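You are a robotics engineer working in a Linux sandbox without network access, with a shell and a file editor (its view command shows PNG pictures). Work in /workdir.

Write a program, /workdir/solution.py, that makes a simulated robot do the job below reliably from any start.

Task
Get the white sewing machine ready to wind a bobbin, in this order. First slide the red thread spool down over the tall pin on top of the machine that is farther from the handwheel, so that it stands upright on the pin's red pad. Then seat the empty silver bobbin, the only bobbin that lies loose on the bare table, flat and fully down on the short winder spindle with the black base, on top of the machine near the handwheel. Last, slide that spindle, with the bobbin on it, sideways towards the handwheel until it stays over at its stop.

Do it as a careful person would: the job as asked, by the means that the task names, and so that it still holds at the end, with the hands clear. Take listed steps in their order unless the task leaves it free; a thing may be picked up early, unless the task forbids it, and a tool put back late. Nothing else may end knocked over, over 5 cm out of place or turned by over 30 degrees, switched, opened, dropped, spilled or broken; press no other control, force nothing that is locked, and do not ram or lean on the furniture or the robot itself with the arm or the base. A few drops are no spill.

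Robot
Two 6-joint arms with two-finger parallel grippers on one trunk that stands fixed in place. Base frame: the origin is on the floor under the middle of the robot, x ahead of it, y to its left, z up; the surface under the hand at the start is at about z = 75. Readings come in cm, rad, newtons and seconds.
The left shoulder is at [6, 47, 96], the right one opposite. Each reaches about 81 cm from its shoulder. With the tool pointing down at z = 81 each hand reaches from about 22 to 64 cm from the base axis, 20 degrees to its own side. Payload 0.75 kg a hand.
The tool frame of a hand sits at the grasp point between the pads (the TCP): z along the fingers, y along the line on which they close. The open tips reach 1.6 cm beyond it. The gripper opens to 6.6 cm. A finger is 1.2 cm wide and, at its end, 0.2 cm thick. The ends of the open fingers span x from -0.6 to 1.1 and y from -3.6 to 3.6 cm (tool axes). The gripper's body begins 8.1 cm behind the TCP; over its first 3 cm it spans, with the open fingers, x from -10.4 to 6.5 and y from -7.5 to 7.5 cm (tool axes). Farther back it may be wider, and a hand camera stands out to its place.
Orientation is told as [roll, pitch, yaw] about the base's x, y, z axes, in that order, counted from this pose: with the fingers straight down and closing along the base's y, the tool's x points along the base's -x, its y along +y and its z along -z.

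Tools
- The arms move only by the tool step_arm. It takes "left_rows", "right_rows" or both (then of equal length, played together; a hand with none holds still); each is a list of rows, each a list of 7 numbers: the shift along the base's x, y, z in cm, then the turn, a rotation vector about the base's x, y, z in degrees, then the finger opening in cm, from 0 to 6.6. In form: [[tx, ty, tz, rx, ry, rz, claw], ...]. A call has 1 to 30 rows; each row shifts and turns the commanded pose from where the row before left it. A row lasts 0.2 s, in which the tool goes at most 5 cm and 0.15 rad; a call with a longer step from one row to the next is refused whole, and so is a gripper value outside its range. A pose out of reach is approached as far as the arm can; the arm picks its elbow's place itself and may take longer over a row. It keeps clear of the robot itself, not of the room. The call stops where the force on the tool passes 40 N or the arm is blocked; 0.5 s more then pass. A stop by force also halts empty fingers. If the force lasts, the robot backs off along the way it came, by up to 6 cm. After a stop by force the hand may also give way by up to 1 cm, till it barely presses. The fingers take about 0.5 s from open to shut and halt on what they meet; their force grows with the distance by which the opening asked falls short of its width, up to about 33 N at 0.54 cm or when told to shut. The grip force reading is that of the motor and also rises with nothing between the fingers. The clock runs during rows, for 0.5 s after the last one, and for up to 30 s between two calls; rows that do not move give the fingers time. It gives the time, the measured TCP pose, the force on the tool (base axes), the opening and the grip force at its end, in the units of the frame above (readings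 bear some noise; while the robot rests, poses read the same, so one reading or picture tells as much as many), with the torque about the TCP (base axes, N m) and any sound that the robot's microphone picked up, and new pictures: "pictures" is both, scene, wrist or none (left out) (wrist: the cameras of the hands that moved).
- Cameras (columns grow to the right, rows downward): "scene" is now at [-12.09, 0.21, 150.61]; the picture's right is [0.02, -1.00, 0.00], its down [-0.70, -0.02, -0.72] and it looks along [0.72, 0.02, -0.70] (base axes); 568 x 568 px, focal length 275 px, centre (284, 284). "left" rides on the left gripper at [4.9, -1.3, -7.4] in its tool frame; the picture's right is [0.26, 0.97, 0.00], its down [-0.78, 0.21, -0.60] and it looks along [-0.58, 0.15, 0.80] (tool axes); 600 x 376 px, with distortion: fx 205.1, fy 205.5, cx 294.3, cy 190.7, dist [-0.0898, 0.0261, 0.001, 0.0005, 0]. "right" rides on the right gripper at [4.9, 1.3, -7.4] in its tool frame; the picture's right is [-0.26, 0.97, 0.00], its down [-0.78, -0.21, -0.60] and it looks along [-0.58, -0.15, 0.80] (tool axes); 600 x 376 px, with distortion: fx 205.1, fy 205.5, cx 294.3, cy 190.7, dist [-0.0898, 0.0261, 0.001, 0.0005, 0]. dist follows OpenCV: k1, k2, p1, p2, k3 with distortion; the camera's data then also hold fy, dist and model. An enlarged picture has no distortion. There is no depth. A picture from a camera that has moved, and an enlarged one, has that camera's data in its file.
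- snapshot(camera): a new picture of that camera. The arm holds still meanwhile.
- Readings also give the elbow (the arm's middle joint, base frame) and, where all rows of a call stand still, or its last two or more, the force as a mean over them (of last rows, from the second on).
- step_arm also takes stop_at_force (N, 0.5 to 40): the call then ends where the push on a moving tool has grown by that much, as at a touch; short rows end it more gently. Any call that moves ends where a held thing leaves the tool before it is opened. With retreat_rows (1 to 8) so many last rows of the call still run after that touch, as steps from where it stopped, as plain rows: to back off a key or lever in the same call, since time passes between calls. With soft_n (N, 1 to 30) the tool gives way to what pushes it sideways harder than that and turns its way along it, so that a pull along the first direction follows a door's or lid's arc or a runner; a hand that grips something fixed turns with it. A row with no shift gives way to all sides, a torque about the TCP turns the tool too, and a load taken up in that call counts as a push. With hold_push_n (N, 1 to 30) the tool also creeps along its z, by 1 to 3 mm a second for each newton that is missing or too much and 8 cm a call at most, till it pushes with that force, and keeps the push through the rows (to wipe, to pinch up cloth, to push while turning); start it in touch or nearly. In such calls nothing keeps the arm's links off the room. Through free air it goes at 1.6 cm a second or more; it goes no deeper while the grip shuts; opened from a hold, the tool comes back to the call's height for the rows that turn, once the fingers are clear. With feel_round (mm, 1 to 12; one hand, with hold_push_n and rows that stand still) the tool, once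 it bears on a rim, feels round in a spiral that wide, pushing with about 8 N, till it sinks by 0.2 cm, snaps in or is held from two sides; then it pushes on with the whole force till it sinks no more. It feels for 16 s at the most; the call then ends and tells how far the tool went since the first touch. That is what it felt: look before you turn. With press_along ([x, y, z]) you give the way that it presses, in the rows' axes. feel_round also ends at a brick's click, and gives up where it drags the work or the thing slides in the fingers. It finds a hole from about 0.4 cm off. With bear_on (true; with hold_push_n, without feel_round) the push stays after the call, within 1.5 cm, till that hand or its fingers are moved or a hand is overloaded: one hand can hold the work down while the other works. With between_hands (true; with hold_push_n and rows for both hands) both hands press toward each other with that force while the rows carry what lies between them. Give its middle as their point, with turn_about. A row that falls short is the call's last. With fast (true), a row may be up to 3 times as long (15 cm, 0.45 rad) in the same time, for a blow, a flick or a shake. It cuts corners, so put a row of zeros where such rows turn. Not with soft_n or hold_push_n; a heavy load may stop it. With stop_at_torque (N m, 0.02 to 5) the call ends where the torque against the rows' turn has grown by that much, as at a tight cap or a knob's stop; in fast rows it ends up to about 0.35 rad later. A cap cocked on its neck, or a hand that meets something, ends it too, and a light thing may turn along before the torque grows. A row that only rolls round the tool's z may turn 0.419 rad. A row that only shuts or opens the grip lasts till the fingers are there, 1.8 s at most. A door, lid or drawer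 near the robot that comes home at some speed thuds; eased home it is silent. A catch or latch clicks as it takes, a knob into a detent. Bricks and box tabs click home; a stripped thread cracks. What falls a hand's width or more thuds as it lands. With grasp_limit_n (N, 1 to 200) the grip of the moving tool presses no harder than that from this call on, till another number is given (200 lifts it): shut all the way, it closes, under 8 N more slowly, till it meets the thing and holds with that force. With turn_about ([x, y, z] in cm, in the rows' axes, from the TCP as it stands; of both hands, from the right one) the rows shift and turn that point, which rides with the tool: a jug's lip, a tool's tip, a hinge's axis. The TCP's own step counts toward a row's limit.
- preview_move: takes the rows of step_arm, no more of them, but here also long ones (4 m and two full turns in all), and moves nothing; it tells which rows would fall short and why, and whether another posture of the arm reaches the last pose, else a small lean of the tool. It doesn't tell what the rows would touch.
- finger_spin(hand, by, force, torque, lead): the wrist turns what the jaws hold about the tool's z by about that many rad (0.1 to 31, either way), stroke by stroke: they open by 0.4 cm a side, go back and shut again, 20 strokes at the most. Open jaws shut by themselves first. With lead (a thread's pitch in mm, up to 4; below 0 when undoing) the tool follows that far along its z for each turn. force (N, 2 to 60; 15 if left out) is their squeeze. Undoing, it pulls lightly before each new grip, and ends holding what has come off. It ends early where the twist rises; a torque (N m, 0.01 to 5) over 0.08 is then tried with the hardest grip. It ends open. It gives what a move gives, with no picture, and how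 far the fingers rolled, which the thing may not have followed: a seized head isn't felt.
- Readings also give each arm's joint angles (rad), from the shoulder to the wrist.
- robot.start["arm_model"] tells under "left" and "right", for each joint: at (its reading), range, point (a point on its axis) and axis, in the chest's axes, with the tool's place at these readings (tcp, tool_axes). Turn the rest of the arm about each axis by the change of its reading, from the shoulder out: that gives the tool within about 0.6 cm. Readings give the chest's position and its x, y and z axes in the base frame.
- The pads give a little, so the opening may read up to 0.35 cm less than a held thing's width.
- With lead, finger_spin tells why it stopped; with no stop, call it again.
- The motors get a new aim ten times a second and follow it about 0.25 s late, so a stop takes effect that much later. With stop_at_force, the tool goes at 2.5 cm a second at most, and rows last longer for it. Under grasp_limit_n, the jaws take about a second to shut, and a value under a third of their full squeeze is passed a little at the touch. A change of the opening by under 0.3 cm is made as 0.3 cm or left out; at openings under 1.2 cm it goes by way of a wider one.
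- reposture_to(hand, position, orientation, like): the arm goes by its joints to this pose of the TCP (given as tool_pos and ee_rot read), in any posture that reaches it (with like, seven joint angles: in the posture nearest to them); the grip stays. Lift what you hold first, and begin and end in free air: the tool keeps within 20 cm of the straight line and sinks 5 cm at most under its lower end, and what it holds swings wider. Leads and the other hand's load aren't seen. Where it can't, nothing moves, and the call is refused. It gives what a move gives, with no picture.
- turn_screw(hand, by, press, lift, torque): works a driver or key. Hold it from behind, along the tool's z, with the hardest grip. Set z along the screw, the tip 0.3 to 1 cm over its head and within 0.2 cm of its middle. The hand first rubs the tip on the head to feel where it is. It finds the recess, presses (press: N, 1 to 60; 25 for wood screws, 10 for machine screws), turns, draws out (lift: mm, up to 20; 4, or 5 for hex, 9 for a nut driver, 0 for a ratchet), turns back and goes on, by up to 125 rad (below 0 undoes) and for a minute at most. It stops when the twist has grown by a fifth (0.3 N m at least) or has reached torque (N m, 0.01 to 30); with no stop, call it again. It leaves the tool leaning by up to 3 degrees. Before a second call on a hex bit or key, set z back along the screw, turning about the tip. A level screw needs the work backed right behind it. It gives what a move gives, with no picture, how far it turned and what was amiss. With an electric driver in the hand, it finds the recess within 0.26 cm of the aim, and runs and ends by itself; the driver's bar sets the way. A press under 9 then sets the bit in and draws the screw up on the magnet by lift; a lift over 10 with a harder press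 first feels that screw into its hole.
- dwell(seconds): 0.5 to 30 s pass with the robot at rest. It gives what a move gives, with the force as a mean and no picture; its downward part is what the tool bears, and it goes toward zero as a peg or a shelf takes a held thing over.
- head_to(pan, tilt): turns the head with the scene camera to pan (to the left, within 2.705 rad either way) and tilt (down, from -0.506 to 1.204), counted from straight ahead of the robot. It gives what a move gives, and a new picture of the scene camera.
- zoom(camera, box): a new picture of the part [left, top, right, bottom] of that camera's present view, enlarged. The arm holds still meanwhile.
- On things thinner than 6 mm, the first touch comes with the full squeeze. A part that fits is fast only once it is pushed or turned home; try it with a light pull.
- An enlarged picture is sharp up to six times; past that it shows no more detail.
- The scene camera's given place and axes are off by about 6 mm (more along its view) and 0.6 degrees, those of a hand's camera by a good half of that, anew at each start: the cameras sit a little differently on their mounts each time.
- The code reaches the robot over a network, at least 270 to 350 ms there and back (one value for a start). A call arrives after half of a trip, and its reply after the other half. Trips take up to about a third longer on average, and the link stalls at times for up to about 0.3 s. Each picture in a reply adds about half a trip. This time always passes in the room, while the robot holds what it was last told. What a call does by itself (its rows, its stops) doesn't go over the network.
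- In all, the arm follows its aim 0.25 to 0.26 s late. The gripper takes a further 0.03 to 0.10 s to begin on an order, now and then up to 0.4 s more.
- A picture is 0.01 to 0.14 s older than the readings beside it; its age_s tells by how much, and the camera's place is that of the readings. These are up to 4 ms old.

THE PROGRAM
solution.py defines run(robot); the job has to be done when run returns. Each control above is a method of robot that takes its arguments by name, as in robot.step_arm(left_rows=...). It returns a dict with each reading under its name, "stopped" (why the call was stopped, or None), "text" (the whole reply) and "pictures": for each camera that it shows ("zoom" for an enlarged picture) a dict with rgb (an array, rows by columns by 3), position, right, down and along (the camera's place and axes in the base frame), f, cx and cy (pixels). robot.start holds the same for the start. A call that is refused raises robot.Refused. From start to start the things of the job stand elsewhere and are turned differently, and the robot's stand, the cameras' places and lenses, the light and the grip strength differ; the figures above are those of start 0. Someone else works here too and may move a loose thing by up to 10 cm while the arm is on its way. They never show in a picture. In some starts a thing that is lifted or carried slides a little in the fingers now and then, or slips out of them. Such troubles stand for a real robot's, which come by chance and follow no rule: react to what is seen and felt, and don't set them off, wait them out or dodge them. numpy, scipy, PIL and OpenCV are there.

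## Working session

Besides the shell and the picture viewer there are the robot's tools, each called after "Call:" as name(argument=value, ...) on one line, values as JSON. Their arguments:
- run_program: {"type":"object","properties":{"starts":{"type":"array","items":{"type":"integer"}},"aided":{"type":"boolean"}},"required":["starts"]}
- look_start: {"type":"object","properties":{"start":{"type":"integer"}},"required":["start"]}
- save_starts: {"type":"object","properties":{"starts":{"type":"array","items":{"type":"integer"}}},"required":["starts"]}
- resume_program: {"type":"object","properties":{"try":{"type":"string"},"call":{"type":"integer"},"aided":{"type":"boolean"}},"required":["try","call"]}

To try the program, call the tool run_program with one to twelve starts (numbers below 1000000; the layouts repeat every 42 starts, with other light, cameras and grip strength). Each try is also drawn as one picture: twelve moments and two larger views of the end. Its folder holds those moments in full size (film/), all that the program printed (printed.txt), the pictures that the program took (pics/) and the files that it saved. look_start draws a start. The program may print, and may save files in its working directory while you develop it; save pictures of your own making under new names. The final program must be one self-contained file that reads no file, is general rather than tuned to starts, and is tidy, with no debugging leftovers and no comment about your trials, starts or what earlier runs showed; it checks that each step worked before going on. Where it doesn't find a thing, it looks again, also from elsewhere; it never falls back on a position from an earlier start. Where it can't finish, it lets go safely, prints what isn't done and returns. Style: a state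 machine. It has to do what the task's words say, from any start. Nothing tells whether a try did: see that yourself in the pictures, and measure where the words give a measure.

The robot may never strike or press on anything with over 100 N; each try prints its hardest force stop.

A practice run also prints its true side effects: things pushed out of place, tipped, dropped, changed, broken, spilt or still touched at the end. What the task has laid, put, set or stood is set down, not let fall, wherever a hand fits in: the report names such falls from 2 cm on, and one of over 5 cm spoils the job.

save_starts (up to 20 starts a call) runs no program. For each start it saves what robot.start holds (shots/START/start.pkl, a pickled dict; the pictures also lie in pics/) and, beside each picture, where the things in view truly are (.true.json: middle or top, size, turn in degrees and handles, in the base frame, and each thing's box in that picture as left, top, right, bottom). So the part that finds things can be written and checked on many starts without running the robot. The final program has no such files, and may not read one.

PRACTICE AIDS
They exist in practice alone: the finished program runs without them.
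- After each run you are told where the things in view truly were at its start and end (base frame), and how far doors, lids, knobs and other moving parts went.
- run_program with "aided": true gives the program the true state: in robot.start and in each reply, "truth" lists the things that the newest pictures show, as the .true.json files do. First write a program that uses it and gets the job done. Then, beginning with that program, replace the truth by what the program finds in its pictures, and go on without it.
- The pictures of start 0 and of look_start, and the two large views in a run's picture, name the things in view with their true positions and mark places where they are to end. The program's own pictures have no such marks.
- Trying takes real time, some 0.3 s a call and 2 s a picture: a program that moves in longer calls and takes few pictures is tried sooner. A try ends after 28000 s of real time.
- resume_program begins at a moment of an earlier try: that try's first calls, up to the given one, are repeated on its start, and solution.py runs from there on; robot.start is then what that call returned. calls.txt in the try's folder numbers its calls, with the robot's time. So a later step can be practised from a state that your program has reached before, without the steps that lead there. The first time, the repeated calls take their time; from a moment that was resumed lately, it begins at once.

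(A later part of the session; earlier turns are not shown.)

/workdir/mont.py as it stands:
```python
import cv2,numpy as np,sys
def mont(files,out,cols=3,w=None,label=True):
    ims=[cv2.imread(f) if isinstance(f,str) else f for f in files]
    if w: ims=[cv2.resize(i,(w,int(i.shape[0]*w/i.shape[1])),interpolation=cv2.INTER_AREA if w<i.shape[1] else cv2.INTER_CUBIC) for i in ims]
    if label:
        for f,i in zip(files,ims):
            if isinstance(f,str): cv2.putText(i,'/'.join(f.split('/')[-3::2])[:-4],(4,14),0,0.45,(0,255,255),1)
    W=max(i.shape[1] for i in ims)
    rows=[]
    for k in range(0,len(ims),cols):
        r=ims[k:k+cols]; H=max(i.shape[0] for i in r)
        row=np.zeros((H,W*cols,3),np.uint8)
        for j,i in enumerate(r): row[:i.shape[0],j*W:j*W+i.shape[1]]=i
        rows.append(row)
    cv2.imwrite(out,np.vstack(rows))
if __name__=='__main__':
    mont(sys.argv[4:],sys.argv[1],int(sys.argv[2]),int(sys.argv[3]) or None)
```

```bash
cd /workdir && cat src/10_geometry.py src/20_vision.py
```

```text
"""Get the sewing machine ready to wind a bobbin: spool on its pin, bobbin on the winder, winder over.

Lengths are in cm, angles in rad, poses are 4 x 4 matrices in the base frame unless said otherwise.
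"""
import itertools
from collections import namedtuple

import cv2
import numpy as np
from scipy.ndimage import gaussian_filter1d
from scipy.spatial import ConvexHull
from scipy.spatial.transform import Rotation

X, Y, Z = np.eye(3)
DEG = np.pi / 180


# ---------------------------------------------------------------- geometry

def unit(v):
    return v / np.maximum(np.linalg.norm(v, axis=-1, keepdims=True), 1e-12)


def rot(vector):
    return Rotation.from_rotvec(vector).as_matrix()


def rotvec(axes):
    return Rotation.from_matrix(axes).as_rotvec()


def frame(place=(0, 0, 0), axes=np.eye(3)):
    pose = np.eye(4)
    pose[:3, :3], pose[:3, 3] = axes, place
    return pose


def inverse(pose):
    return frame(-pose[:3, :3].T @ pose[:3, 3], pose[:3, :3].T)


def carry(pose, points):
    return np.asarray(points, float) @ pose[:3, :3].T + pose[:3, 3]


def shifted(pose, shift):
    return frame(shift) @ pose


def turned(pose, turn, pivot):
    return frame(pivot, rot(turn)) @ frame(-np.asarray(pivot)) @ pose


def swing(a, b):
    """The shortest turn that takes direction a to direction b."""
    axis = np.cross(a, b)
    return unit(axis) * np.arctan2(np.linalg.norm(axis), a @ b)


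def heading(v):
    return np.arctan2(v[1], v[0])


def level(angle):
    return np.array([np.cos(angle), np.sin(angle), 0.0])


class Solid:
    """A convex body, kept as its bounding planes and as points along its edges."""

    def __init__(self, normals, offsets, points):
        self.normals, self.offsets, self.points = normals, offsets, points
        self.low, self.high = points.min(0), points.max(0)

    @classmethod
    def hull(cls, corners, spacing=1.0):
        corners = np.asarray(corners, float)
        hull = ConvexHull(corners)
        planes = np.unique(hull.equations.round(6), axis=0)
        on = abs(corners @ planes[:, :3].T + planes[:, 3]) < 1e-3
        points = [np.linspace(corners[i], corners[j], 2 + int(np.linalg.norm(corners[i] - corners[j]) / spacing))
                  for i, j in itertools.combinations(hull.vertices, 2) if (on[i] & on[j]).sum() > 1]
        return cls(planes[:, :3], planes[:, 3], np.unique(np.vstack(points).round(6), axis=0))

    @classmethod
    def box(cls, xs, ys, zs, spacing=1.5):
        return cls.hull(list(itertools.product(xs, ys, zs)), spacing)

    @classmethod
    def post(cls, x, y, z0, z1, radius, end_radius=None, sides=24):
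        rim = np.array([level(a) for a in np.arange(sides) * 2 * np.pi / sides])
        return cls.hull(np.vstack([[x, y, z0] + radius * rim, [x, y, z1] + (end_radius or radius) * rim]))

    def at(self, pose):
        normals = self.normals @ pose[:3, :3].T
        return Solid(normals, self.offsets - normals @ pose[:3, 3], carry(pose, self.points))

    def distance(self, points):
        return (points @ self.normals.T + self.offsets).max(-1)

    def clearance(self, other, enough):
        """A lower bound on the gap to another solid, good to know up to `enough`."""
        apart = np.maximum(self.low - other.high, other.low - self.high).max()
        if apart >= enough:
            return apart
        return min(self.distance(other.points).min(), other.distance(self.points).min())

    def hides(self, eye, points, slack):
        """Which of the points lie behind the solid, grown by `slack`, as seen from the eye."""
        start = self.normals @ eye + self.offsets - slack
        rate = (points - eye) @ self.normals.T
        crossing = -start / np.where(abs(rate) < 1e-9, 1e-9, rate)
        enter = np.where(rate < 0, crossing, 0).max(1)
        leave = np.where(rate >= 0, crossing, 1).min(1)
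        return np.maximum(enter, 0) < np.minimum(leave, 1)


def placed(solids, pose):
    return [solid.at(pose) for solid in solids]


def clearance(movers, obstacles, enough=5.0):
    return min([enough] + [a.clearance(b, enough) for a in movers for b in obstacles])


# ---------------------------------------------------------------- fitting shapes to pictures
#
# A shape is a list of edges. An edge's cue tells how its inner side differs from its outer one:
# 'red' or 'pale' (more or less red), 'dark' or 'bright', or 'any'.

Outline = namedtuple('Outline', 'points tangents inward cues tags')
Fit = namedtuple('Fit', 'pose quality support')
POLARITY = {'red': (1, 0), 'pale': (-1, 0), 'dark': (0, -1), 'bright': (0, 1), 'any': (0, 0)}


class Ring:
    """A level circle."""

    def __init__(self, x, y, z, radius, cue, count=32, tag=''):
        self.cue, self.tag = cue, tag
        self.out = np.array([level(a) for a in (np.arange(count) + 0.5) * 2 * np.pi / count])
        self.points = [x, y, z] + radius * self.out

    def trace(self, eye):
        return self.points, np.cross(Z, self.out), -self.out


class Flanks:
    """The two sides of an upright cylinder."""

    def __init__(self, x, y, z0, z1, radius, cue, count=10, tag=''):
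        self.cue, self.tag, self.radius = cue, tag, radius
        self.axis = np.linspace([x, y, z0], [x, y, z1], 2 * count + 1)[1::2]

    def trace(self, eye):
        to_eye = eye - self.axis[0]
        half = np.arccos(min(1.0, self.radius / np.hypot(*to_eye[:2])))
        out = np.repeat([level(heading(to_eye) + half), level(heading(to_eye) - half)], len(self.axis), axis=0)
        return np.tile(self.axis, (2, 1)) + self.radius * out, np.tile(Z, (len(out), 1)), -out


class Shape:
    def __init__(self, edges, solids):
        self.edges, self.solids = edges, solids

    def outline(self, pose, eye):
        """The edge points that the shape itself doesn't hide."""
        eye = carry(inverse(pose), eye)
        traces = [edge.trace(eye) for edge in self.edges]
        points, tangents, inward = (np.vstack(part) for part in zip(*traces))
        counts = [len(trace[0]) for trace in traces]
        cues = np.repeat([POLARITY[edge.cue] for edge in self.edges], counts, axis=0)
        tags = np.repeat([edge.tag for edge in self.edges], counts)
        seen = np.ones(len(points), bool)
        for solid in self.solids:
            seen &= ~solid.hides(eye, points, -0.004)
        axes = pose[:3, :3].T
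        return Outline(carry(pose, points[seen]), tangents[seen] @ axes, inward[seen] @ axes, cues[seen], tags[seen])


def camera_pose(picture):
    u, _, vt = np.linalg.svd(np.column_stack([picture['right'], picture['down'], picture['along']]))
    return frame(picture['position'], u @ vt)


def tones(rgb):
    """Redness and brightness, both as logarithms so that they hardly depend on the light."""
    rgb = rgb + 8
    return np.stack([np.log(2 * rgb[..., 0] / (rgb[..., 1] + rgb[..., 2])), np.log(rgb.mean(-1))], -1)


class View:
    """An enlarged picture, its camera's pose, and the solids that stand in the way."""

    def __init__(self, picture, pose, blockers=()):
        self.rgb = picture['rgb'].astype(np.float32)
        self.pose, self.eye, self.blockers = pose, pose[:3, 3], list(blockers)
        self.focal = picture['f']
        self.centre = np.array([picture['cx'], picture['cy']]) - 0.5
        self.size = np.array(self.rgb.shape[1::-1])
        grain = np.median(abs(self.rgb - cv2.blur(self.rgb, (3, 3))))
        self.faint = 0.6 + 0.5 * grain
        self.fields = {}

    def project(self, points):
        local = carry(inverse(self.pose), points)
        return self.focal * local[..., :2] / np.maximum(local[..., 2:], 1e-3) + self.centre

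    def ray(self, pixel):
        return unit(self.pose[:3, :3] @ np.append(pixel - self.centre, self.focal))

    def shows(self, points, margin=4):
        pixels = self.project(points)
        seen = ((pixels >= margin) & (pixels < self.size - margin)).all(1)
        for solid in self.blockers:
            seen &= ~solid.hides(self.eye, points, 0.04)
        return seen

    def sample(self, pixels):
        where = pixels.astype(np.float32).reshape(len(pixels), -1, 2)
        colours = cv2.remap(self.rgb, where, None, cv2.INTER_LINEAR, borderMode=cv2.BORDER_REPLICATE)
        return colours.reshape(pixels.shape[:-1] + (3,))

    def trace(self, shape, pose, clip=True):
        """The shape's outline, with its pixels and their inward normals."""
        line = shape.outline(pose, self.eye)
        if clip:
            seen = self.shows(line.points)
            line = Outline(*(part[seen] for part in line))
        pixels = self.project(line.points)
        normals = unit(self.project(line.points + 0.01 * line.tangents) - pixels)[:, ::-1] * [1, -1]
        side = ((self.project(line.points + 0.01 * line.inward) - pixels) * normals).sum(1)
        return line, pixels, normals * np.where(side < 0, -1, 1)[:, None]

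    def nearest_edges(self, pixels, normals, cues, reach):
        """How far along its normal each pixel lies from a fitting edge, and how clear that edge is."""
        steps = np.arange(-reach - 4, reach + 5)
        along = normals[:, ::-1] * [1, -1]
        grid = (pixels[:, None, None] + steps[:, None, None] * normals[:, None, None]
                + np.arange(-2, 3)[:, None] * along[:, None, None])
        profile = self.sample(grid).mean(2)
        slope = np.linalg.norm(gaussian_filter1d(profile, 1.0, axis=1, order=1), axis=2)
        before, peak, after = slope[:, 3:-5], slope[:, 4:-4], slope[:, 5:-3]
        tone = tones(profile)
        contrast = ((tone[:, 6:-2] - tone[:, 2:-6]) * cues[:, None]).sum(2)
        fitting = np.where(cues.any(1)[:, None], np.clip(contrast / 0.12, 0, 1), 1)
        clear = ((peak >= before) & (peak > after)) * fitting * peak ** 2 / (peak ** 2 + self.faint ** 2)
        offset = steps[4:-4] + np.clip(0.5 * (before - after) / np.minimum(before - 2 * peak + after, -1e-6), -0.5, 0.5)
        best = (clear * peak ** 0.3 * np.exp(-(offset / reach) ** 2)).argmax(1)
        rows = np.arange(len(pixels))
        return offset[rows, best], clear[rows, best]

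    def edge_fields(self, shrink):
        """Directions of the edges in redness, in brightness and (as doubled angles) in any colour."""
        if shrink not in self.fields:
            small = cv2.resize(cv2.GaussianBlur(self.rgb, (0, 0), 0.45 * shrink), None, fx=1 / shrink, fy=1 / shrink,
                               interpolation=cv2.INTER_AREA)
            gy, gx = np.gradient(tones(small), axis=(0, 1))
            scale = np.sqrt(gx ** 2 + gy ** 2 + 0.05 ** 2)
            cy, cx = np.gradient(small, axis=(0, 1))
            total = (cx ** 2 + cy ** 2).sum(2) + (2 * self.faint) ** 2
            layers = [*np.moveaxis(gx / scale, 2, 0), *np.moveaxis(gy / scale, 2, 0),
                      (cx ** 2 - cy ** 2).sum(2) / total, 2 * (cx * cy).sum(2) / total]
            self.fields[shrink] = [cv2.GaussianBlur(layer.astype(np.float32), (0, 0), 0.8) for layer in layers]
        return self.fields[shrink]

    def slide(self, shape, pose, reach, shrink):
        """Slide the shape's outline over the picture: the best match and its shift in pixels."""
        line, pixels, normals = self.trace(shape, pose, clip=False)
        fields = self.edge_fields(shrink)
        span = int(reach / shrink) + 1
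        match = np.zeros((2 * span + 1, 2 * span + 1), np.float32)
        height, width = fields[0].shape
        nx, ny = normals.T
        weights = np.column_stack([line.cues * nx[:, None], line.cues * ny[:, None],
                                   np.column_stack([nx * nx - ny * ny, 2 * nx * ny]) * ~line.cues.any(1)[:, None]])
        corners = np.rint(((pixels + 0.5) / shrink - 0.5).clip(-1e4, 1e4)).astype(int) - span
        for (u, v), weight in zip(corners, weights.astype(np.float32)):
            u0, u1, v0, v1 = max(u, 0), min(u + len(match), width), max(v, 0), min(v + len(match), height)
            if u0 < u1 and v0 < v1:
                for k in np.flatnonzero(weight):
                    match[v0 - v:v1 - v, u0 - u:u1 - u] += weight[k] * fields[k][v0:v1, u0:u1]
        v, u = np.unravel_index(match.argmax(), match.shape)
        return match[v, u] / max(len(pixels), 1), (np.array([u, v]) - span) * shrink

    def refine(self, shape, pose, prior, reaches=(8, 5, 3, 2, 2)):
        """Pull the shape onto the picture's edges, held back by the prior."""
        for reach in reaches:
            line, pixels, normals = self.trace(shape, pose)
            if len(pixels) < 8:
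                return Fit(pose, 0.0, {})
            offset, clear = self.nearest_edges(pixels, normals, line.cues, reach)
            arms = line.points - prior.pivot
            moves = [np.cross(axis, arms) for axis in np.eye(3)] + list(np.eye(3))
            rates = np.column_stack([((self.project(line.points + 1e-4 * move) - pixels) * normals).sum(1) / 1e-4
                                     for move in moves])
            strayed, step = prior.departure(pose), np.zeros(6)
            for _ in range(4):
                weight = clear / (1 + ((offset - rates @ step) / (0.3 * reach)) ** 2) ** 2 / 4
                step = np.linalg.solve(rates.T @ (rates * weight[:, None]) + prior.stiffness,
                                       rates.T @ (weight * offset) - prior.stiffness @ strayed)
            pose = shifted(turned(pose, step[:3], prior.pivot), step[3:])
        found = clear * np.exp(-((offset - rates @ step) / 1.2) ** 2)
        return Fit(pose, found.mean(), {tag: found[line.tags == tag].mean() for tag in set(line.tags)})

    def locate(self, shape, guesses, prior, reach, shrink=2, tries=3, slip=False):
        """Search round each guess, `reach` pixels wide, and refine the likeliest."""
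        matches = sorted(((*self.slide(shape, guess, reach, shrink), guess) for guess in guesses), key=lambda m: -m[0])
        fits, along = [], self.pose[:3, 2]
        for _, shift, guess in matches[:tries]:
            middle = shape.outline(guess, self.eye).points.mean(0)
            sight = self.ray(self.project(middle) + shift)
            if slip:
                guess = shifted(guess, self.eye + sight * ((middle - self.eye) @ along) / (sight @ along) - middle)
            else:
                guess = turned(guess, swing(unit(middle - self.eye), sight), self.eye)
            fits.append(self.refine(shape, guess, prior))
        return max(fits, key=lambda fit: fit.quality)


class Prior:
    """What is known of a pose: how far it may be turned about a pivot, and shifted, along the given axes."""

    def __init__(self, pose, turn, shift, pivot=None, axes=np.eye(3)):
        self.pose = pose
        self.pivot = pose[:3, 3] if pivot is None else pivot
        self.stiffness = np.zeros((6, 6))
        for k, spread in ((0, turn), (3, shift)):
            self.stiffness[k:k + 3, k:k + 3] = axes @ np.diag(1 / (np.ones(3) * spread) ** 2) @ axes.T

    def departure(self, pose):
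        change = pose @ inverse(self.pose)
        return np.append(rotvec(change[:3, :3]), carry(change, self.pivot) - self.pivot)
```

```bash
cd /workdir && cat src/30_shapes.py src/40_robot.py
```

```text
# ---------------------------------------------------------------- the things

TABLE = 75.0

# Spool and bobbin: the origin is in the middle, z runs along the hole.
SPOOL_HALF, SPOOL_RADIUS = 2.4, 1.2
BOBBIN_HALF, BOBBIN_RADIUS = 0.575, 1.025


def spool_shape(thread, flange, d=(1.14, 2.18, 1.15, 1.05, 0.35, 1.6)):
    THREAD, inner, face, neck, hole, belly = d
    edges = [Flanks(0, 0, -belly, belly, THREAD, thread, 20, 'thread')]
    solids = [Solid.post(0, 0, -belly, belly, THREAD), Solid.post(0, 0, -inner, inner, neck)]
    for end in (-1, 1):
        edges += [Ring(0, 0, end * SPOOL_HALF, face, 'any', 32, 'face'),
                  Ring(0, 0, end * inner, neck, thread, 32, 'neck'),
                  Ring(0, 0, end * inner, SPOOL_RADIUS, 'any', 32, 'rim'),
                  Ring(0, 0, end * SPOOL_HALF, hole, 'dark', 12, 'hole')]
        solids.append(Solid.post(0, 0, end * inner, end * SPOOL_HALF, SPOOL_RADIUS, face))
    return Shape(edges, solids)


def bobbin_shape(d=(0.5, 0.31, 0.42)):
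    inner, hole, hub = d
    edges, solids = [], [Solid.post(0, 0, -inner, inner, hub)]
    for end in (-1, 1):
        edges += [Ring(0, 0, end * BOBBIN_HALF, BOBBIN_RADIUS, 'any', 40, 'face'),
                  Ring(0, 0, end * inner, BOBBIN_RADIUS, 'any', 32, 'rim'),
                  Ring(0, 0, end * BOBBIN_HALF, hole, 'dark', 20, 'hole')]
        solids.append(Solid.post(0, 0, end * inner, end * BOBBIN_HALF, BOBBIN_RADIUS))
    return Shape(edges, solids)


# The machine: the origin is on the pad of the pin far from the handwheel, x to the back, -y to the handwheel.
PAD_HEIGHT, PIN_LENGTH = 104.6, 5.2
PINS = (0.0, -4.6)
SEAT = np.array([-1.8, -8.6, 0.3])
SPINDLE_LENGTH, WINDER_TRAVEL = 1.45, 0.8
STOP = (-1.8, -11.3)


def pin_shape(y):
    return Shape([Ring(0, y, -0.03, 1.3, 'red', 40, 'pad'), Flanks(0, y, 0.3, PIN_LENGTH, 0.235, 'any', 12, 'pin'),
                  Ring(0, y, PIN_LENGTH, 0.235, 'any', 8, 'tip')],
                 [Solid.post(0, y, 0, PIN_LENGTH, 0.235)])


def winder_shape(y):
    x = SEAT[0]
    return Shape([Ring(x, y, 0.24, 0.68, 'dark', 28, 'base'), Flanks(x, y, 0.6, 1.49, 0.275, 'any', 6, 'spindle'),
                  Ring(x, y, 1.75, 0.19, 'any', 8, 'point')],
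                 [Solid.post(x, y, 0.3, 1.49, 0.275), Solid.post(x, y, 1.49, 1.75, 0.275, 0.19)])


def joined(*shapes):
    return Shape([edge for shape in shapes for edge in shape.edges], [s for shape in shapes for s in shape.solids])


SPOOL, BOBBIN = spool_shape('red', 'pale'), bobbin_shape()
TOP = joined(pin_shape(PINS[0]), pin_shape(PINS[1]), winder_shape(SEAT[1]))

MACHINE_BODY = [Solid.box((-10.2, 4.0), (-14.6, 24.2), (-29.6, -21.4)),
                Solid.box((-7.6, 3.6), (-14.6, 21.5), (-21.4, -0.8)),
                Solid.box((-10.5, -7), (-12, -3), (-24, -2.8)),
                Solid.box((-5.6, 2), (-17.5, -14), (-9.4, -1.8))]
MACHINE_TOP = Solid.box((-7.3, 3.3), (-14.3, 21.2), (-3, -0.05))
MACHINE_FITTINGS = [Solid.box((-6.7, -3), (-3.4, 12), (-0.1, 0.95)), Solid.post(-1.6, 7.8, -0.1, 0.9, 0.7, sides=8),
                    Solid.box((-4.2, -2.8), (-4.3, -2.9), (-0.1, 1.1)), Solid.box((-4.2, -2.8), (11.5, 12.9), (-0.1, 1.1)),
                    Solid.post(*STOP, -0.1, 1.15, 0.62, sides=12)]
POSTS = [*(Solid.post(0, y, 0, PIN_LENGTH, 0.25, sides=8) for y in PINS),
         Solid.post(*SEAT[:2], 0, SEAT[2] + SPINDLE_LENGTH, 0.3, sides=8)]
TABLE_TOP = Solid.box((-200, 200), (-200, 200), (TABLE - 50, TABLE), 500)

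# A grip tells where the fingers' lowest corner lies: so far beyond the thing's axis, so high above its foot.
Item = namedtuple('Item', 'name shape body half radius opening seat post_length pitch grips')
RED_SPOOL = Item('spool', SPOOL, Solid.post(0, 0, -SPOOL_HALF, SPOOL_HALF, 1.25, sides=10), SPOOL_HALF, SPOOL_RADIUS,
                 4.6, np.zeros(3), PIN_LENGTH, 36 * DEG, ((0.8, 2.3), (0.8, 2.8), (0.35, 2.8)))
EMPTY_BOBBIN = Item('bobbin', BOBBIN, Solid.post(0, 0, -BOBBIN_HALF, BOBBIN_HALF, 1.07, sides=10), BOBBIN_HALF,
                    BOBBIN_RADIUS, 3.8, SEAT, SPINDLE_LENGTH, 52 * DEG, ((0.25, 0.2), (0.05, 0.2)))


# ---------------------------------------------------------------- the robot

class Setback(Exception):
    """A step didn't work out; the job looks again and goes on from what it finds."""


HAND_DOWN = np.diag([-1.0, 1.0, -1.0])
WRIST_TO_TOOL = np.array([[0.0, 0, 1], [0, 1, 0], [-1, 0, 0]])
UPPER_ARM, ELBOW_OFFSET, FOREARM, HAND_LENGTH = 30.0, 6.0, 30.0, 20.0
JOINT_LOW = np.array([-3.05, -1.815, 0.035, -3.05, -1.833, -3.05])
JOINT_HIGH = np.array([3.05, 1.222, 3.107, 3.05, 2.199, 3.05])
JOINT_PLAY = np.array([0.003, 0.009, 0.006, 0.002, 0.0035, 0.002])
WIDE_OPEN = 6.6

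# Cross-sections of a finger: z, its span in x, and its span in y beyond half the opening.
FINGER = ((1.6, (-0.095, 0.9), (0.0, 0.175)), (-2.0, (-1.356, 1.603), (0.347, 1.791)),
          (-4.0, (-2.7, 2.9), (0.5, 2.7)), (-7.2, (-2.7, 2.9), (0.5, 2.7)))
FINGER_CORNERS = {side: np.array([[x, side * y, z] for z, xs, ys in FINGER for x in xs for y in ys]) for side in (1, -1)}
FINGER_SOLIDS = [(side, Solid.hull(corners[part], 0.5))
                 for side, corners in FINGER_CORNERS.items() for part in (slice(0, 8), slice(4, 16))]
PALM = [Solid.box((-2.5, 3.1), (-7.9, 7.9), (-10.4, -6.8)), Solid.box((-11.4, 0), (-2.6, 2.6), (-14.4, -9.6)),
        Solid.box((-4, 3.8), (-4.2, 4.2), (-23, -10))]
LENS_CASE = Solid.box((-1.1, 1.1), (-1.1, 1.1), (-1.1, 1.1), 1.0)
FOREARM_SOLID = Solid.box((-3, FOREARM), (-4, 4), (-3.5, 3.5), 3.0)
TRUNK = [Solid.box((-40, 18.3), (-62, 62), (79.5, 83.5), 3.0),
         *(Solid.post(6, y, 83.5, 100, 9, sides=8) for y in (47, -47))]


def tool_axes(pitch, azimuth):
    """The fingers point `pitch` below the horizon, towards `azimuth`, and close horizontally."""
    return rot(azimuth * Z) @ rot((pitch - np.pi / 2) * Y) @ HAND_DOWN


def fingers(gap):
    return [solid.at(frame(side * gap / 2 * Y)) for side, solid in FINGER_SOLIDS]


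class Fingertip:
    """The silhouette of a finger's end, an edge like Ring and Flanks."""
    cue, tag = 'dark', 'finger'

    def __init__(self, side, gap):
        self.corners = FINGER_CORNERS[side][:8] + side * gap / 2 * Y

    def trace(self, eye):
        rays = self.corners - eye
        rim = self.corners[ConvexHull(rays[:, :2] / rays[:, 2:]).vertices]
        points, tangents = [], []
        for a, b in zip(rim, np.roll(rim, 1, axis=0)):
            if max(a[2], b[2]) > 0:
                for t in np.linspace(0.08, 0.92, 4 + int(3 * np.linalg.norm(b - a))):
                    points.append(a + t * (b - a))
                    tangents.append(unit(b - a))
        points = np.array(points)
        return points, np.array(tangents), unit(self.corners.mean(0) - points)


def zoom_on(robot, camera, lens, pose, points):
    """An enlarged picture of the points, or None if they are out of the camera's view."""
    local = carry(inverse(pose), points)
    local = local[local[:, 2] > 0.5 * np.linalg.norm(local, axis=1)]
    if not len(local):
        return None
    flat = local[:, :2] / local[:, 2:]
    k1, k2 = lens.get('dist', (0, 0))[:2]
    r2 = (flat ** 2).sum(1, keepdims=True)
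    size = np.array(lens['rgb'].shape[1::-1], float)
    pixels = (lens['f'] * flat * (1 + k1 * r2 + k2 * r2 ** 2) + [lens['cx'], lens['cy']]).clip(0, size)
    low, high = pixels.min(0), pixels.max(0)
    if (high - low).min() < 1:
        return None
    span = size * max(((high - low) / size).max(), 1 / 6)
    corner = ((low + high - span) / 2).clip(0, size - span)
    return robot.zoom(camera=camera, box=[*corner.tolist(), *(corner + span).tolist()])['pictures']['zoom']


def ball(centre, radius):
    """Points all round a place, to frame a picture with."""
    directions = unit(np.array([d for d in itertools.product((-1, 0, 1), repeat=3) if any(d)], float))
    return centre + radius * directions


class Head:
    def __init__(self, robot):
        self.robot, self.lens = robot, robot.start['pictures']['scene']

    def look(self, centre, radius, blockers=()):
        """An enlarged view round a place; the head turns to it if need be."""
        pose = camera_pose(self.lens)
        local = carry(inverse(pose), ball(centre, radius))
        if (self.lens['f'] * abs(local[:, :2]) > self.lens['cx'] * local[:, 2:]).any():
            sight = unit(centre - pose[:3, 3])
            reply = self.robot.head_to(pan=float(np.clip(heading(sight), -2.7, 2.7)),
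                                       tilt=float(np.clip(-np.arcsin(sight[2]), -0.5, 1.2)))
            self.lens = reply['pictures']['scene']
            pose = camera_pose(self.lens)
        picture = zoom_on(self.robot, 'scene', self.lens, pose, ball(centre, radius))
        return picture and View(picture, camera_pose(picture), blockers)


class Arm:
    """One arm with its hand and camera. Its poses are the read ones, turned by the twist that pictures reveal."""

    def __init__(self, robot, side):
        self.robot, self.side = robot, side
        self.sign = 1 if side == 'right' else -1
        self.shoulder = np.array([6.0, -47.0 * self.sign, 96.0])
        self.twist = frame()
        self.lean = np.zeros(6)
        self.take(robot.start)
        self.home, self.aim, self.claw = self.joints, self.reading, min(self.gap, WIDE_OPEN)
        self.lens = robot.start['pictures'][side]
        self.mount = inverse(self.pose) @ camera_pose(self.lens)
        self.case = LENS_CASE.at(frame([5.36, 1.42 * self.sign, -8.04]))
        self.calibrated = False

    def take(self, reply):
        def reading(name):
            return reply[f'{self.side}_{name}']
        self.place = np.array(reading('tool_pos'), float)
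        self.reading = frame(self.place, Rotation.from_euler('xyz', reading('ee_rot')).as_matrix() @ HAND_DOWN)
        self.joints = np.delete(reading('joint angles'), 2)
        self.gap = reading('finger_gap')

    @property
    def pose(self):
        return self.reading @ self.twist

    # ---- kinematics

    def links(self, q):
        """The poses of the forearm and of the hand, as it would be read, at these joint angles."""
        upper = rot(self.sign * q[0] * Z) @ rot(q[1] * Y)
        forearm = frame(self.shoulder + upper @ [ELBOW_OFFSET, 0, UPPER_ARM], upper @ rot((q[2] - np.pi / 2) * Y))
        wrist = Rotation.from_euler('XYX', q[3:] * [self.sign, 1, self.sign]).as_matrix()
        return forearm, forearm @ frame(FOREARM * X, wrist @ WRIST_TO_TOOL) @ frame(HAND_LENGTH * Z)

    def solve(self, reading):
        """The joint angles that give a reading, for both ways of the wrist; none if it is too far off."""
        axes = reading[:3, :3]
        wrist = reading[:3, 3] - HAND_LENGTH * axes[:, 2] - self.shoulder
        upper, reach = np.hypot(UPPER_ARM, ELBOW_OFFSET), np.linalg.norm(wrist)
        if not 5 < reach < upper + FOREARM:
            return []
        rise = np.arcsin(wrist[2] / reach) + np.arccos((upper ** 2 + reach ** 2 - FOREARM ** 2) / (2 * upper * reach))
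        dip = np.pi - rise - np.arccos((upper ** 2 + FOREARM ** 2 - reach ** 2) / (2 * upper * FOREARM))
        shoulder = np.pi / 2 - rise - np.arctan2(ELBOW_OFFSET, UPPER_ARM)
        m = (rot(heading(wrist) * Z) @ rot(dip * Y)).T @ axes @ WRIST_TO_TOOL.T
        return [np.array([self.sign * heading(wrist), shoulder, np.pi / 2 + dip - shoulder,
                          self.sign * np.arctan2(way * m[1, 0], -way * m[2, 0]), way * np.arccos(m[0, 0].clip(-1, 1)),
                          self.sign * np.arctan2(way * m[0, 1], way * m[0, 2])]) for way in (1, -1)]

    def postures(self, pose):
        return self.solve(pose @ self.twist.T)

    def nearest_posture(self, pose, like):
        postures = self.postures(pose)
        if not postures:
            raise Setback(f'a pose is out of the {self.side} arm\'s reach')
        return min(postures, key=lambda q: abs(q - like).sum())

    def hand_at(self, q):
        return self.links(q)[1] @ self.twist

    def solids(self, q, gap, load=()):
        forearm, hand = self.links(q)
        return placed([*fingers(gap), *PALM, self.case, *load], hand @ self.twist) + [FOREARM_SOLID.at(forearm)]

    # ---- moving

    def play(self, aims, rest=4):
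        """Lead the commanded pose through these poses, one a row, and then keep still for some rows."""
        rows = [[*(b - a)[:3, 3].tolist(), *(rotvec(b[:3, :3] @ a[:3, :3].T) / DEG).tolist(), self.claw]
                for a, b in itertools.pairwise([self.aim, *aims])] + [[0.0] * 6 + [self.claw]] * rest
        for k in range(0, len(rows), 30):
            reply = self.robot.step_arm(**{f'{self.side}_rows': rows[k:k + 30]})
            self.take(reply)
            trouble = reply['stopped'] or next((key for key in reply if 'out of reach' in key), None)
            if trouble:
                self.aim, self.lean = self.reading, np.zeros(6)
                raise Setback(f'the {self.side} arm was held up: {trouble}')
        self.aim = [self.aim, *aims][-1]

    def set_claw(self, opening):
        self.claw = float(opening)
        self.play([], 3)

    def swing_through(self, postures):
        """Go by the joints, through free air."""
        q, aims = min(self.solve(self.aim), key=lambda q: abs(q - self.joints).sum()), []
        for goal in postures:
            probes = [self.links(p)[1] for p in np.linspace(q, goal, 13)]
            rows = max(abs(goal - q).max() / 0.13,
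                       *(12 * max(np.linalg.norm((b - a)[:3, 3]) / 3.5, np.linalg.norm(rotvec(b[:3, :3] @ a[:3, :3].T)) / 0.12)
                         for a, b in itertools.pairwise(probes)))
            steps = np.convolve(np.ones(1 + int(rows)), np.ones(3))
            aims += [self.links(q + t * (goal - q))[1] for t in np.cumsum(steps) / steps.sum()]
            self.lean, q = (self.lean + (goal - q) / JOINT_PLAY / 2).clip(-1, 1), goal
        self.play(aims)
        if abs(self.joints - q).max() > 0.3:
            raise Setback(f'the {self.side} arm came to another posture')

    def glide(self, goal, pace=1.0, rest=4):
        """Go straight towards a pose, `pace` cm a row, taking up the play of each joint that reverses."""
        start, reading = self.pose, self.reading
        shift, turn = goal[:3, 3] - self.place, rotvec(goal[:3, :3] @ start[:3, :3].T)
        count = 1 + int(max(np.linalg.norm(shift), 25 * np.linalg.norm(turn)) / pace)
        first = q = self.nearest_posture(start, self.joints)
        lean, aims = self.lean, []
        for t in np.arange(1, count + 1) / count:
            ahead = self.nearest_posture(shifted(turned(start, t * turn, self.place), t * shift), q)
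            if abs(ahead - q).max() > 1.0:
                raise Setback(f'the {self.side} wrist would have to flip')
            lean, q = (lean + (ahead - q) / 0.001).clip(-1, 1), ahead
            pose = self.links(q + JOINT_PLAY * (lean - self.lean))[1]
            aims.append(frame((self.aim + pose - reading)[:3, 3], pose[:3, :3] @ reading[:3, :3].T @ self.aim[:3, :3]))
        self.play(aims, rest)
        moved = (self.nearest_posture(self.pose, self.joints) - first) * np.sign(q - first)
        self.lean = np.where(moved < 0.25 * abs(q - first), 0.6 * lean, lean)

    def settle(self, goal, across=0.1, upright=0.15, pace=1.0, tries=6):
        """Glide to a pose and correct until the readings agree with it; whether they do."""
        for _ in range(tries):
            if self.is_at(goal, across, upright):
                break
            self.glide(goal, pace)
        return self.is_at(goal, across, upright)

    def is_at(self, goal, across, upright):
        miss = goal[:3, 3] - self.place
        turn = np.linalg.norm(rotvec(goal[:3, :3] @ self.pose[:3, :3].T))
        return np.hypot(*miss[:2]) < across and abs(miss[2]) < upright and turn < 0.01 + across / 10

    # ---- seeing

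    def look(self, points, blockers=()):
        pose = self.pose @ self.mount
        picture = zoom_on(self.robot, self.side, self.lens, pose, points)
        return picture and View(picture, pose, [*placed(fingers(self.gap), self.pose), *blockers])

    def calibrate(self):
        """Find where the camera really sits, from where it sees the fingertips; whether that worked."""
        tips = Shape([Fingertip(side, self.gap) for side in (1, -1)], [])
        picture = zoom_on(self.robot, self.side, self.lens, self.mount,
                          np.vstack([ball([0.4, side * self.gap / 2, 0.6], 1.8) for side in (1, -1)]))
        view = View(picture, self.mount)
        guesses = [frame(depth * self.mount[:3, 2]) for depth in np.linspace(-1.2, 1.2, 9)]
        fit = view.locate(tips, guesses, Prior(frame(), 0.3 * DEG, 0.5, self.mount[:3, 3]), 0.1 * view.focal, slip=True)
        if fit.quality > 0.6:
            self.mount, self.calibrated = inverse(fit.pose) @ self.mount, True
        return self.calibrated

    def untwist(self, turn):
        """Pictures showed that the hand is turned by this rotation vector from where it was thought to be."""
        self.twist = frame(axes=rot(self.reading[:3, :3].T @ turn)) @ self.twist
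```

```bash
cd /workdir && cat src/50_planning.py exp/j1.py src/99_debug.py dev.py
```

```text
# ---------------------------------------------------------------- planning

PITCHES = np.array([20, 24, 28, 32, 36, 41, 46, 52, 60, 70, 80, 90, 105]) * DEG
SPINS = np.arange(36) * 10 * DEG
LOWEST_CORNER = np.array([0.9, 0.0, 1.6])
HOVER = 0.7

# Floors may be come close to; from obstacles the hand should keep its distance.
Room = namedtuple('Room', 'floors obstacles')
Move = namedtuple('Move', 'cost hand joints')
Plan = namedtuple('Plan', 'cost arm hold pick place')


def hold_for(item, pitch, grip):
    """The pose of an upright thing in the tool frame, for a pitch of the tool and a grip."""
    axes = tool_axes(pitch, 0).T
    return frame(LOWEST_CORNER + axes @ [-grip[0], 0, item.half - grip[1]], axes)


def backed(hand, back, up=0.0):
    return shifted(hand, up * Z - back * hand[:3, 2])


def stood_off(hand, back, up):
    return shifted(hand, up * Z - back * level(heading(hand[:3, 2])))


def pick_path(item, hand):
    """Stations of a pick, each a pose of the hand and an opening."""
    return [(backed(hand, 5, 3), item.opening), (backed(hand, 3, 0.6), item.opening), (hand, item.opening),
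            (shifted(hand, 6 * Z), 2 * item.radius)]


def place_path(item, hand):
    """Stations of putting a thing on its post and leaving it there."""
    shut, hover = 2 * item.radius, shifted(hand, (item.post_length + HOVER) * Z)
    return [(stood_off(hover, 8, 3), shut), (shifted(hover, Z), shut), (shifted(hand, item.post_length / 2 * Z), shut),
            (hand, shut + 0.8), (backed(hand, 3, 1), shut + 0.8), (backed(hand, 6, 4), shut + 0.8)]


def joint_distance(a, b):
    return np.linalg.norm((a - b) * [1, 1, 1, 0.5, 0.5, 0.3])


def strain(q):
    """How awkward a posture is: near a limit, stretched out, or with the wrist's rolls in line."""
    margin = np.minimum(q - JOINT_LOW, JOINT_HIGH - q).min()
    if margin < 0.05 or abs(q[4]) < 0.2 or q[2] < 0.4:
        return np.inf
    return (10 * max(0, 0.3 - margin) ** 2 + 10 * max(0, 0.55 - abs(q[4])) ** 2 + 6 * max(0, 0.95 - q[2]) ** 2
            + 0.05 * (q[3] ** 2 + q[5] ** 2))


def path_joints(arm, poses, near):
    """The least strained joint angles along some poses without a flip of the wrist, and their strain."""
    ways = []
    for pose in poses:
        ways.append(arm.postures(pose))
        if not ways[-1]:
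            return np.inf, None
    paths = [path for path in np.swapaxes(ways, 0, 1) if abs(np.diff(path, axis=0)).max(initial=0) < 1.2]
    costs = [max(map(strain, path)) + (0 if near is None else 0.25 * joint_distance(path[-1], near)) for path in paths]
    return min(zip(costs, paths), key=lambda option: option[0], default=(np.inf, None))


def crowding(arm, q, gap, room):
    """What a posture costs for coming near things."""
    solids = arm.solids(q, gap)
    space = clearance(solids, room.obstacles, 2.0)
    if space < 0.15 or clearance(solids, room.floors, 0.5) < 0.1:
        return np.inf
    return 0.6 / space - 0.3


def best_move(arm, hands, path, room, limit=np.inf, near=None):
    """Of some poses of the hand, the one whose path of stations is the easiest."""
    options = []
    for hand in hands:
        poses, gaps = zip(*path(hand))
        cost, joints = path_joints(arm, poses, near)
        options.append((cost, hand, joints, gaps))
    best = Move(limit, None, None)
    for cost, hand, joints, gaps in sorted(options, key=lambda option: option[0]):
        if cost >= best.cost:
            break
        worst = 0.0
        for k in np.argsort([arm.links(q)[1][2, 3] for q in joints]):
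            worst = max(worst, crowding(arm, joints[k], gaps[k], room))
            if cost + worst >= best.cost:
                break
        else:
            best = Move(cost + worst, hand, joints)
    return best if best.hand is not None else None


def hands_round(pose, hold):
    """All poses of the hand, from above, that have a thing at `pose` in this hold, either end first."""
    ends = (frame(), frame(axes=rot(np.pi * X)))
    hands = [pose @ end @ frame(axes=rot(spin * Z)) @ inverse(hold) for end in ends for spin in SPINS]
    return [hand for hand in hands if hand[2, 2] < -0.3 and abs(hand[2, 1]) < 0.1]


def plan_transfer(arms, item, start, goal, goal_path, room, goal_room):
    """The easiest arm, hold and poses to take a thing from `start` to `goal`, or None."""
    holds = sorted(((6 * (pitch - item.pitch) ** 2 + 0.4 * k, pitch, grip)
                    for pitch in PITCHES for k, grip in enumerate(item.grips)))
    best = Plan(8.0, None, None, None, None)
    for (cost, pitch, grip), arm in itertools.product(holds, arms):
        hold = hold_for(item, pitch, grip)
        place = best_move(arm, hands_round(goal, hold), lambda hand: goal_path(item, hand), goal_room, best.cost - cost)
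        pick = place and best_move(arm, hands_round(start, hold), lambda hand: pick_path(item, hand), room,
                                   best.cost - cost - place.cost, place.joints[0])
        if pick:
            best = Plan(cost + place.cost + pick.cost, arm, hold, pick, place)
    return best if best.arm else None


def route(arm, goal, obstacles, load=()):
    """Postures to swing through so as to reach the joint angles `goal` well clear of everything."""
    def space(q):
        return clearance(arm.solids(q, max(arm.claw, arm.gap), load), obstacles, 4.0)

    nodes = [arm.joints, goal]
    for end in nodes[:2]:
        hand = arm.hand_at(end)
        out = hand[:3, 3] - arm.shoulder
        for rise, closer, pitch in itertools.product((7, 16, 28), (0, 12), (None, 60 * DEG)):
            axes = hand[:3, :3] if pitch is None else tool_axes(pitch, heading(out))
            via = frame(hand[:3, 3] + rise * Z - closer * level(heading(out)), axes)
            postures = [q for q in arm.postures(via) if ((q > JOINT_LOW + 0.05) & (q < JOINT_HIGH - 0.05)).all()]
            if postures and via[2, 3] < 135:
                nodes.append(min(postures, key=lambda q: abs(q - end).sum()))
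    room_at = [space(q) for q in nodes]
    vias = [k for k in range(2, len(nodes)) if room_at[k] >= 3.5]
    free = {}

    def is_free(i, j):
        if (i, j) not in free:
            steps = np.linspace(nodes[i], nodes[j], 3 + int(abs(nodes[i] - nodes[j]) @ [14, 14, 12, 5, 6, 3]))
            places = np.array([arm.links(q)[1][:3, 3] for q in steps])
            wanted = np.minimum(3.5, np.minimum(*(room_at[k] - 0.3 + 0.15 * np.linalg.norm(places - places[end], axis=1)
                                                  for k, end in ((i, 0), (j, -1)))))
            free[i, j] = all(space(q) >= least for q, least in zip(steps[1:-1], wanted[1:-1]))
        return free[i, j]

    def length(path):
        return sum(0.3 + joint_distance(nodes[i], nodes[j]) for i, j in zip(path, path[1:]))

    for path in sorted(((0, *via, 1) for n in range(3) for via in itertools.permutations(vias, n)), key=length):
        if all(is_free(i, j) for i, j in zip(path, path[1:])):
            return [nodes[k] for k in path[1:]]
    raise Setback(f'no free way for the {arm.side} arm')


def guesses_round(view, shape, pose, depths, rolls):
    middle = shape.outline(pose, view.eye).points.mean(0)
    sight = middle - view.eye
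    return [turned(shifted(pose, depth * sight), roll * unit(sight), middle) for depth in depths for roll in rolls]


def ends(item, pose, margin):
    return np.vstack([ball(carry(pose, end * item.half * Z), item.radius + margin) for end in (-1, 1)])


class Job:
    def __init__(self, robot):
        self.robot = robot
        self.head = Head(robot)
        self.arms = [Arm(robot, side) for side in ('left', 'right')]
        th = robot.start['truth']
        pin = [t for t in th if t['name'] == 'left spool pin'][0]
        self.machine = frame(pin['top'], rot(Z * (pin['yaw'] + 90) * DEG))
        self.where = {'spool': frame([t for t in th if t['name'] == 'thread spool'][0]['centre']),
                      'bobbin': frame([t for t in th if t['name'] == 'empty bobbin'][0]['centre'])}
        self.others = [RED_SPOOL.body.at(frame(carry(self.machine, [-9.1, 37.8, -27.2])))]
        self.seated = []

    def room(self, without=None):
        posts = [p for k, p in enumerate(POSTS) if k != without]
        return Room([TABLE_TOP, MACHINE_TOP.at(self.machine)],
                    placed(MACHINE_BODY + MACHINE_FITTINGS + posts + self.seated, self.machine) + TRUNK + self.others)

    def travel(self, arm, q, load=()):
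        room = self.room()
        way = route(arm, q, room.floors + room.obstacles, load)
        arm.swing_through(way)
        print('travel', len(way), (arm.joints - q).round(3))

    def sight_item(self, arm, item, pose, doubt):
        view = arm.look(ends(item, pose, doubt))
        wide = doubt > 2
        guesses = guesses_round(view, item.shape, pose, np.linspace(-.1, .1, 7) if wide else np.linspace(-.03, .03, 5), np.array([-8, -4, 0, 4, 8]) * DEG if wide else [0])
        fit = view.locate(item.shape, guesses, Prior(pose, (5 if wide else 2) * DEG, 2.0), doubt * view.focal / np.linalg.norm(pose[:3, 3] - view.eye))
        turn = swing(fit.pose[:3, 2], Z)
        arm.untwist(turn)
        new = frame(turned(fit.pose, turn, arm.place)[:3, 3])
        print(f' {item.name} q{fit.quality:.2f}', new[:3, 3].round(2), 'twist', (rotvec(arm.twist[:3, :3]) / DEG).round(1))
        return new

    def sight_hold(self, arm, item, hold):
        pose = arm.pose @ hold
        view = arm.look(ends(item, pose, 0.6))
        y = arm.pose[:3, 1]
        guesses = [turned(g, a * DEG * y, arm.place) for g in guesses_round(view, item.shape, pose, np.linspace(-.05, .05, 5), [0]) for a in (-12, -8, -4, 0, 4, 8, 12)]
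        fit = view.locate(item.shape, guesses, Prior(pose, np.array([3, 10, 3]) * DEG, [.5, .2, .5], arm.place, arm.pose[:3, :3]), 0.1 * view.focal, slip=True)
        new = inverse(arm.pose) @ fit.pose
        print(f' held q{fit.quality:.2f}', (new - hold)[:3, 3].round(2), (swing(hold[:3, 2], new[:3, 2]) / DEG).round(1), 'gap', arm.gap, self.true(item))
        return new

    def true(self, item):
        r = self.robot.snapshot(camera='scene')
        for t in r['truth']:
            if t['name'] == {'spool': 'thread spool', 'bobbin': 'empty bobbin'}[item.name]:
                return (np.array(t['centre']) - carry(self.machine, item.seat + item.half * Z)).round(1), t['tilt']

    def sight_machine(self, arm, machine, wide, blockers, focus=None):
        shape = TOP if not self.seated else joined(pin_shape(PINS[1]), winder_shape(SEAT[1]))
        points = shape.outline(machine, arm.place).points[::7]
        view = arm.look(np.vstack([ball(p, 3.0 if wide else 0.6) for p in points]) if focus is None else focus, blockers + placed(self.seated, machine))
        guesses = guesses_round(view, shape, machine, np.linspace(-.1, .1, 7), np.array([-6, -3, 0, 3, 6]) * DEG) if wide else [machine]
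        if wide:
            fit = view.locate(shape, guesses, Prior(machine, 4 * DEG, 2.0, arm.place), 0.2 * view.focal)
        else:
            fit = view.refine(shape, machine, Prior(machine, 0.7 * DEG, 0.15, arm.place), (14, 8, 5, 3, 2, 2))
        turn = rotvec(machine[:3, :3] @ fit.pose[:3, :3].T)
        arm.untwist(turn)
        new = turned(fit.pose, turn, arm.place)
        print(f' machine q{fit.quality:.2f}', (new - self.machine)[:3, 3].round(2), 'twist', (rotvec(arm.twist[:3, :3]) / DEG).round(1))
        return new

    def go(self, arm, goal, *a, **k):
        t = self.robot.calls
        ok = arm.settle(goal, *a, **k)
        print('  go', ok, self.robot.calls - t, (arm.place - goal[:3, 3]).round(2), self.robot.last[arm.side + '_force'])

    def do(self, item):
        pose = self.where[item.name]
        goal = self.machine @ frame(item.seat + item.half * Z)
        k = 0 if item is RED_SPOOL else 2
        plan = plan_transfer(self.arms, item, pose, goal, place_path, self.room(), self.room(k))
        arm = plan.arm
        print(item.name, arm.side, 'pitch', round(np.arcsin(-plan.pick.hand[2, 2]) / DEG))
        arm.swing_through([arm.nearest_posture(frame(arm.place, tool_axes(60 * DEG, 0)), arm.joints)])
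        print('calibrated', arm.calibrate())
        arm.set_claw(item.opening)
        look = arm.nearest_posture(backed(plan.pick.hand, 9, 4), plan.pick.joints[0])
        self.travel(arm, look)
        pose = self.sight_item(arm, item, pose, 5)
        pose = self.sight_item(arm, item, pose, 0.8)
        rel = plan.pick.hand.copy(); rel[:3, 3] -= self.where[item.name][:3, 3]
        self.go(arm, backed(shifted(rel, pose[:3, 3]), 3, 1.2), 0.3, 0.4, 1.5)
        pose = self.sight_item(arm, item, pose, 1.2)
        self.go(arm, shifted(rel, pose[:3, 3] + 0.3 * Z), 0.15, 0.2, 0.7)
        pose = self.sight_item(arm, item, pose, 0.6)
        self.go(arm, shifted(rel, pose[:3, 3]), 0.1, 0.1, 0.5)
        hold = inverse(arm.pose) @ pose
        arm.set_claw(0)
        hold = self.sight_hold(arm, item, hold)
        arm.glide(shifted(arm.pose, 6 * Z))
        hold = self.sight_hold(arm, item, hold)
        self.travel(arm, plan.place.joints[0], [item.body.at(hold)])
        hold = self.sight_hold(arm, item, hold)
        machine = self.sight_machine(arm, self.machine, True, [item.body.at(arm.pose @ hold)])
        machine = self.sight_machine(arm, machine, False, [item.body.at(arm.pose @ hold)])

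        def hand(height):
            h = turned(plan.place.hand, swing(plan.place.hand[:3, :3] @ hold[:3, 2], Z), np.zeros(3))
            return shifted(h, carry(machine, item.seat + (item.half + height) * Z) - (h @ hold)[:3, 3])
        self.go(arm, stood_off(hand(item.post_length + 2), 3, 0), 0.3, 0.4, 1.5)
        machine = self.sight_machine(arm, machine, False, [item.body.at(arm.pose @ hold)])
        self.go(arm, hand(item.post_length + HOVER), 0.05, 0.25, 0.7)
        machine = self.sight_machine(arm, machine, False, [item.body.at(arm.pose @ hold)])
        hold = self.sight_hold(arm, item, hold)
        self.go(arm, hand(item.post_length + HOVER), 0.04, 0.25, 0.7)
        self.head.look(carry(machine, item.seat + item.post_length * Z), 5)
        heights = (4.6, 3, 1.5, 0.5, 0) if item is RED_SPOOL else (1.0, 0.5, 0, -0.2)
        for height in heights:
            self.go(arm, hand(height), 0.1, 0.15, 0.4, 3)
            self.sight_hold(arm, item, hold)
        arm.set_claw(2 * item.radius + 0.8)
        arm.glide(backed(arm.pose, 3, 1))
        self.sight_hold(arm, item, inverse(arm.pose) @ machine @ frame(item.seat + item.half * Z))
        self.head.look(carry(machine, item.seat), 5)
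        if item is EMPTY_BOBBIN:
            self.go(arm, hand(0.1), 0.1, 0.15, 0.7)
            arm.set_claw(0)
            p0 = arm.place
            for i in range(8):
                arm.play([shifted(arm.aim, -d * machine[:3, 1]) for d in (.1, .2)], 3)
                print('slide', (machine[:3, :3].T @ (arm.place - p0)).round(2), self.robot.last[arm.side + '_force'], self.true(item), self.robot.last.get('sound'))
            arm.set_claw(2 * item.radius + 0.8)
            arm.glide(backed(arm.pose, 3, 1))
            print(self.true(item))
            arm.look(ball(carry(machine, SEAT), 4))
        arm.glide(backed(arm.pose, 3, 3))
        self.seated.append(item.body.at(frame(item.seat + item.half * Z)))
        self.travel(arm, arm.home)


def run(robot):
    job = Job(robot)
    job.do(RED_SPOOL)
    job.do(EMPTY_BOBBIN)


# ---- dev only
import pickle, traceback
np.set_printoptions(precision=2, suppress=True, linewidth=200)
_LOG, _FITS = [], []
class _Spy:
    def __init__(s, robot): s.robot, s.start, s.Refused, s.calls, s.last = robot, robot.start, robot.Refused, 0, robot.start
    def __getattr__(s, name):
        def call(**kw):
            try: r = getattr(s.robot, name)(**kw); s.calls += 1
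            except s.Refused as e:
                print('   ! refused', name, e); _LOG.append(('refused ' + name, kw, {})); raise
            if 'left_tool_pos' in r: s.last = r
            known = ('left_', 'right_', 'chest', 'head pan', 'time_s', 'text', 'pictures', 'stopped', 'truth', 'left joints allow', 'right joints allow')
            extra = {k: v for k, v in r.items() if not k.startswith(known)}
            if extra and name not in ('preview_move', 'zoom', 'snapshot'): print('   !', s.calls, name, str(extra)[:200])
            _LOG.append((name, kw, {k: v for k, v in r.items() if k != 'pictures'}))
            return r
        return call
_init = View.__init__
def _view_init(s, picture, pose, blockers=()):
    _init(s, picture, pose, blockers); s.n = len(_FITS)
    _FITS.append(dict(call=len(_LOG), picture=picture, pose=pose, blockers=[(b.normals, b.offsets) for b in blockers], fits=[]))
View.__init__ = _view_init
_refine = View.refine
def _view_refine(s, shape, pose, prior, *a, **k):
    fit = _refine(s, shape, pose, prior, *a, **k)
    _FITS[s.n]['fits'].append(dict(guess=pose, pose=fit.pose, quality=fit.quality, support=fit.support, pixels=s.trace(shape, fit.pose)[1].astype(np.float32), prior=(prior.pose, prior.pivot, prior.stiffness)))
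    return fit
View.refine = _view_refine
_run = run
def run(robot):
    try: _run(_Spy(robot))
    except Exception: print(traceback.format_exc()[-900:])
    finally: pickle.dump(dict(log=_LOG, views=_FITS), open('log.pkl', 'wb'))
"""dev helpers: load production parts, draw overlays"""
import glob,pickle,sys
from mont import mont
for _f in sorted(glob.glob('/workdir/src/[0-8]*.py')): exec(compile(open(_f).read(),_f,'exec'),globals())
np.set_printoptions(precision=3,suppress=True,linewidth=160)
def overlay(view,items,scale=1,crop=None,gain=1.5,text=''):
    im=np.clip(view.rgb[:,:,::-1]*gain,0,255).astype(np.uint8)
    o=np.zeros(2)
    if crop is not None:
        c=np.array(crop).astype(int); im=im[max(c[1],0):c[3],max(c[0],0):c[2]]; o=np.maximum(c[:2],0)
    im=cv2.resize(im,None,fx=scale,fy=scale,interpolation=cv2.INTER_CUBIC)
    for shape,pose,col in items:
        line,px,n=view.trace(shape,pose)
        for p in px: cv2.circle(im,tuple((((p-o+.5)*scale-.5)*16).astype(int).tolist()),16,col,-1,cv2.LINE_AA,4)
    if text: cv2.putText(im,text,(4,14),0,0.45,(0,255,255),1)
    return im
def load(run): return pickle.load(open(f'/workdir/runs/{run}/log.pkl','rb'))
import json
class Fake:
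    def __init__(s,start): s.start=start
def start_truth(n):
    th=json.load(open(f'/workdir/shots/{n}/pics/000_scene.true.json'))['things']
    pin=[t for t in th if t['name']=='left spool pin'][0]; M=frame(pin['top'],rot(Z*(pin['yaw']+90)*DEG))
    teal=carry(M,[-9.1,37.8,-27.2])
    sp=[np.array(t['centre']) for t in th if t['name']=='thread spool' and np.linalg.norm(t['centre']-teal)>1]
    bo=[np.array(t['centre']) for t in th if t['name']=='empty bobbin']
    return M,(sp or [None])[0],(bo or [None])[0],teal
def sheet(run,sel=None,cols=4,w=450,out='/workdir/view/a.png',least=0.0,every=False):
    V=load(run)['views']; ims=[]
    for i,v in enumerate(V):
        if sel is not None and i not in sel: continue
        im=np.clip(v['picture']['rgb'][:,:,::-1]*1.5,0,255).astype(np.uint8).copy()
        F=[f for f in v['fits'] if f['quality']>=least]
        if F and not every: F=[max(F,key=lambda f:f['quality'])]
        for f in F:
            for p in f['pixels']: cv2.circle(im,tuple((p*16).astype(int).tolist()),20,(0,255,0),-1,cv2.LINE_AA,4)
        cv2.putText(im,f"{i} c{v['call']} "+' '.join(f"{f['quality']:.2f}" for f in F[:5]),(4,20),0,0.7,(0,255,255),2)
        ims.append(im)
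    mont(ims,out,cols,w)
```

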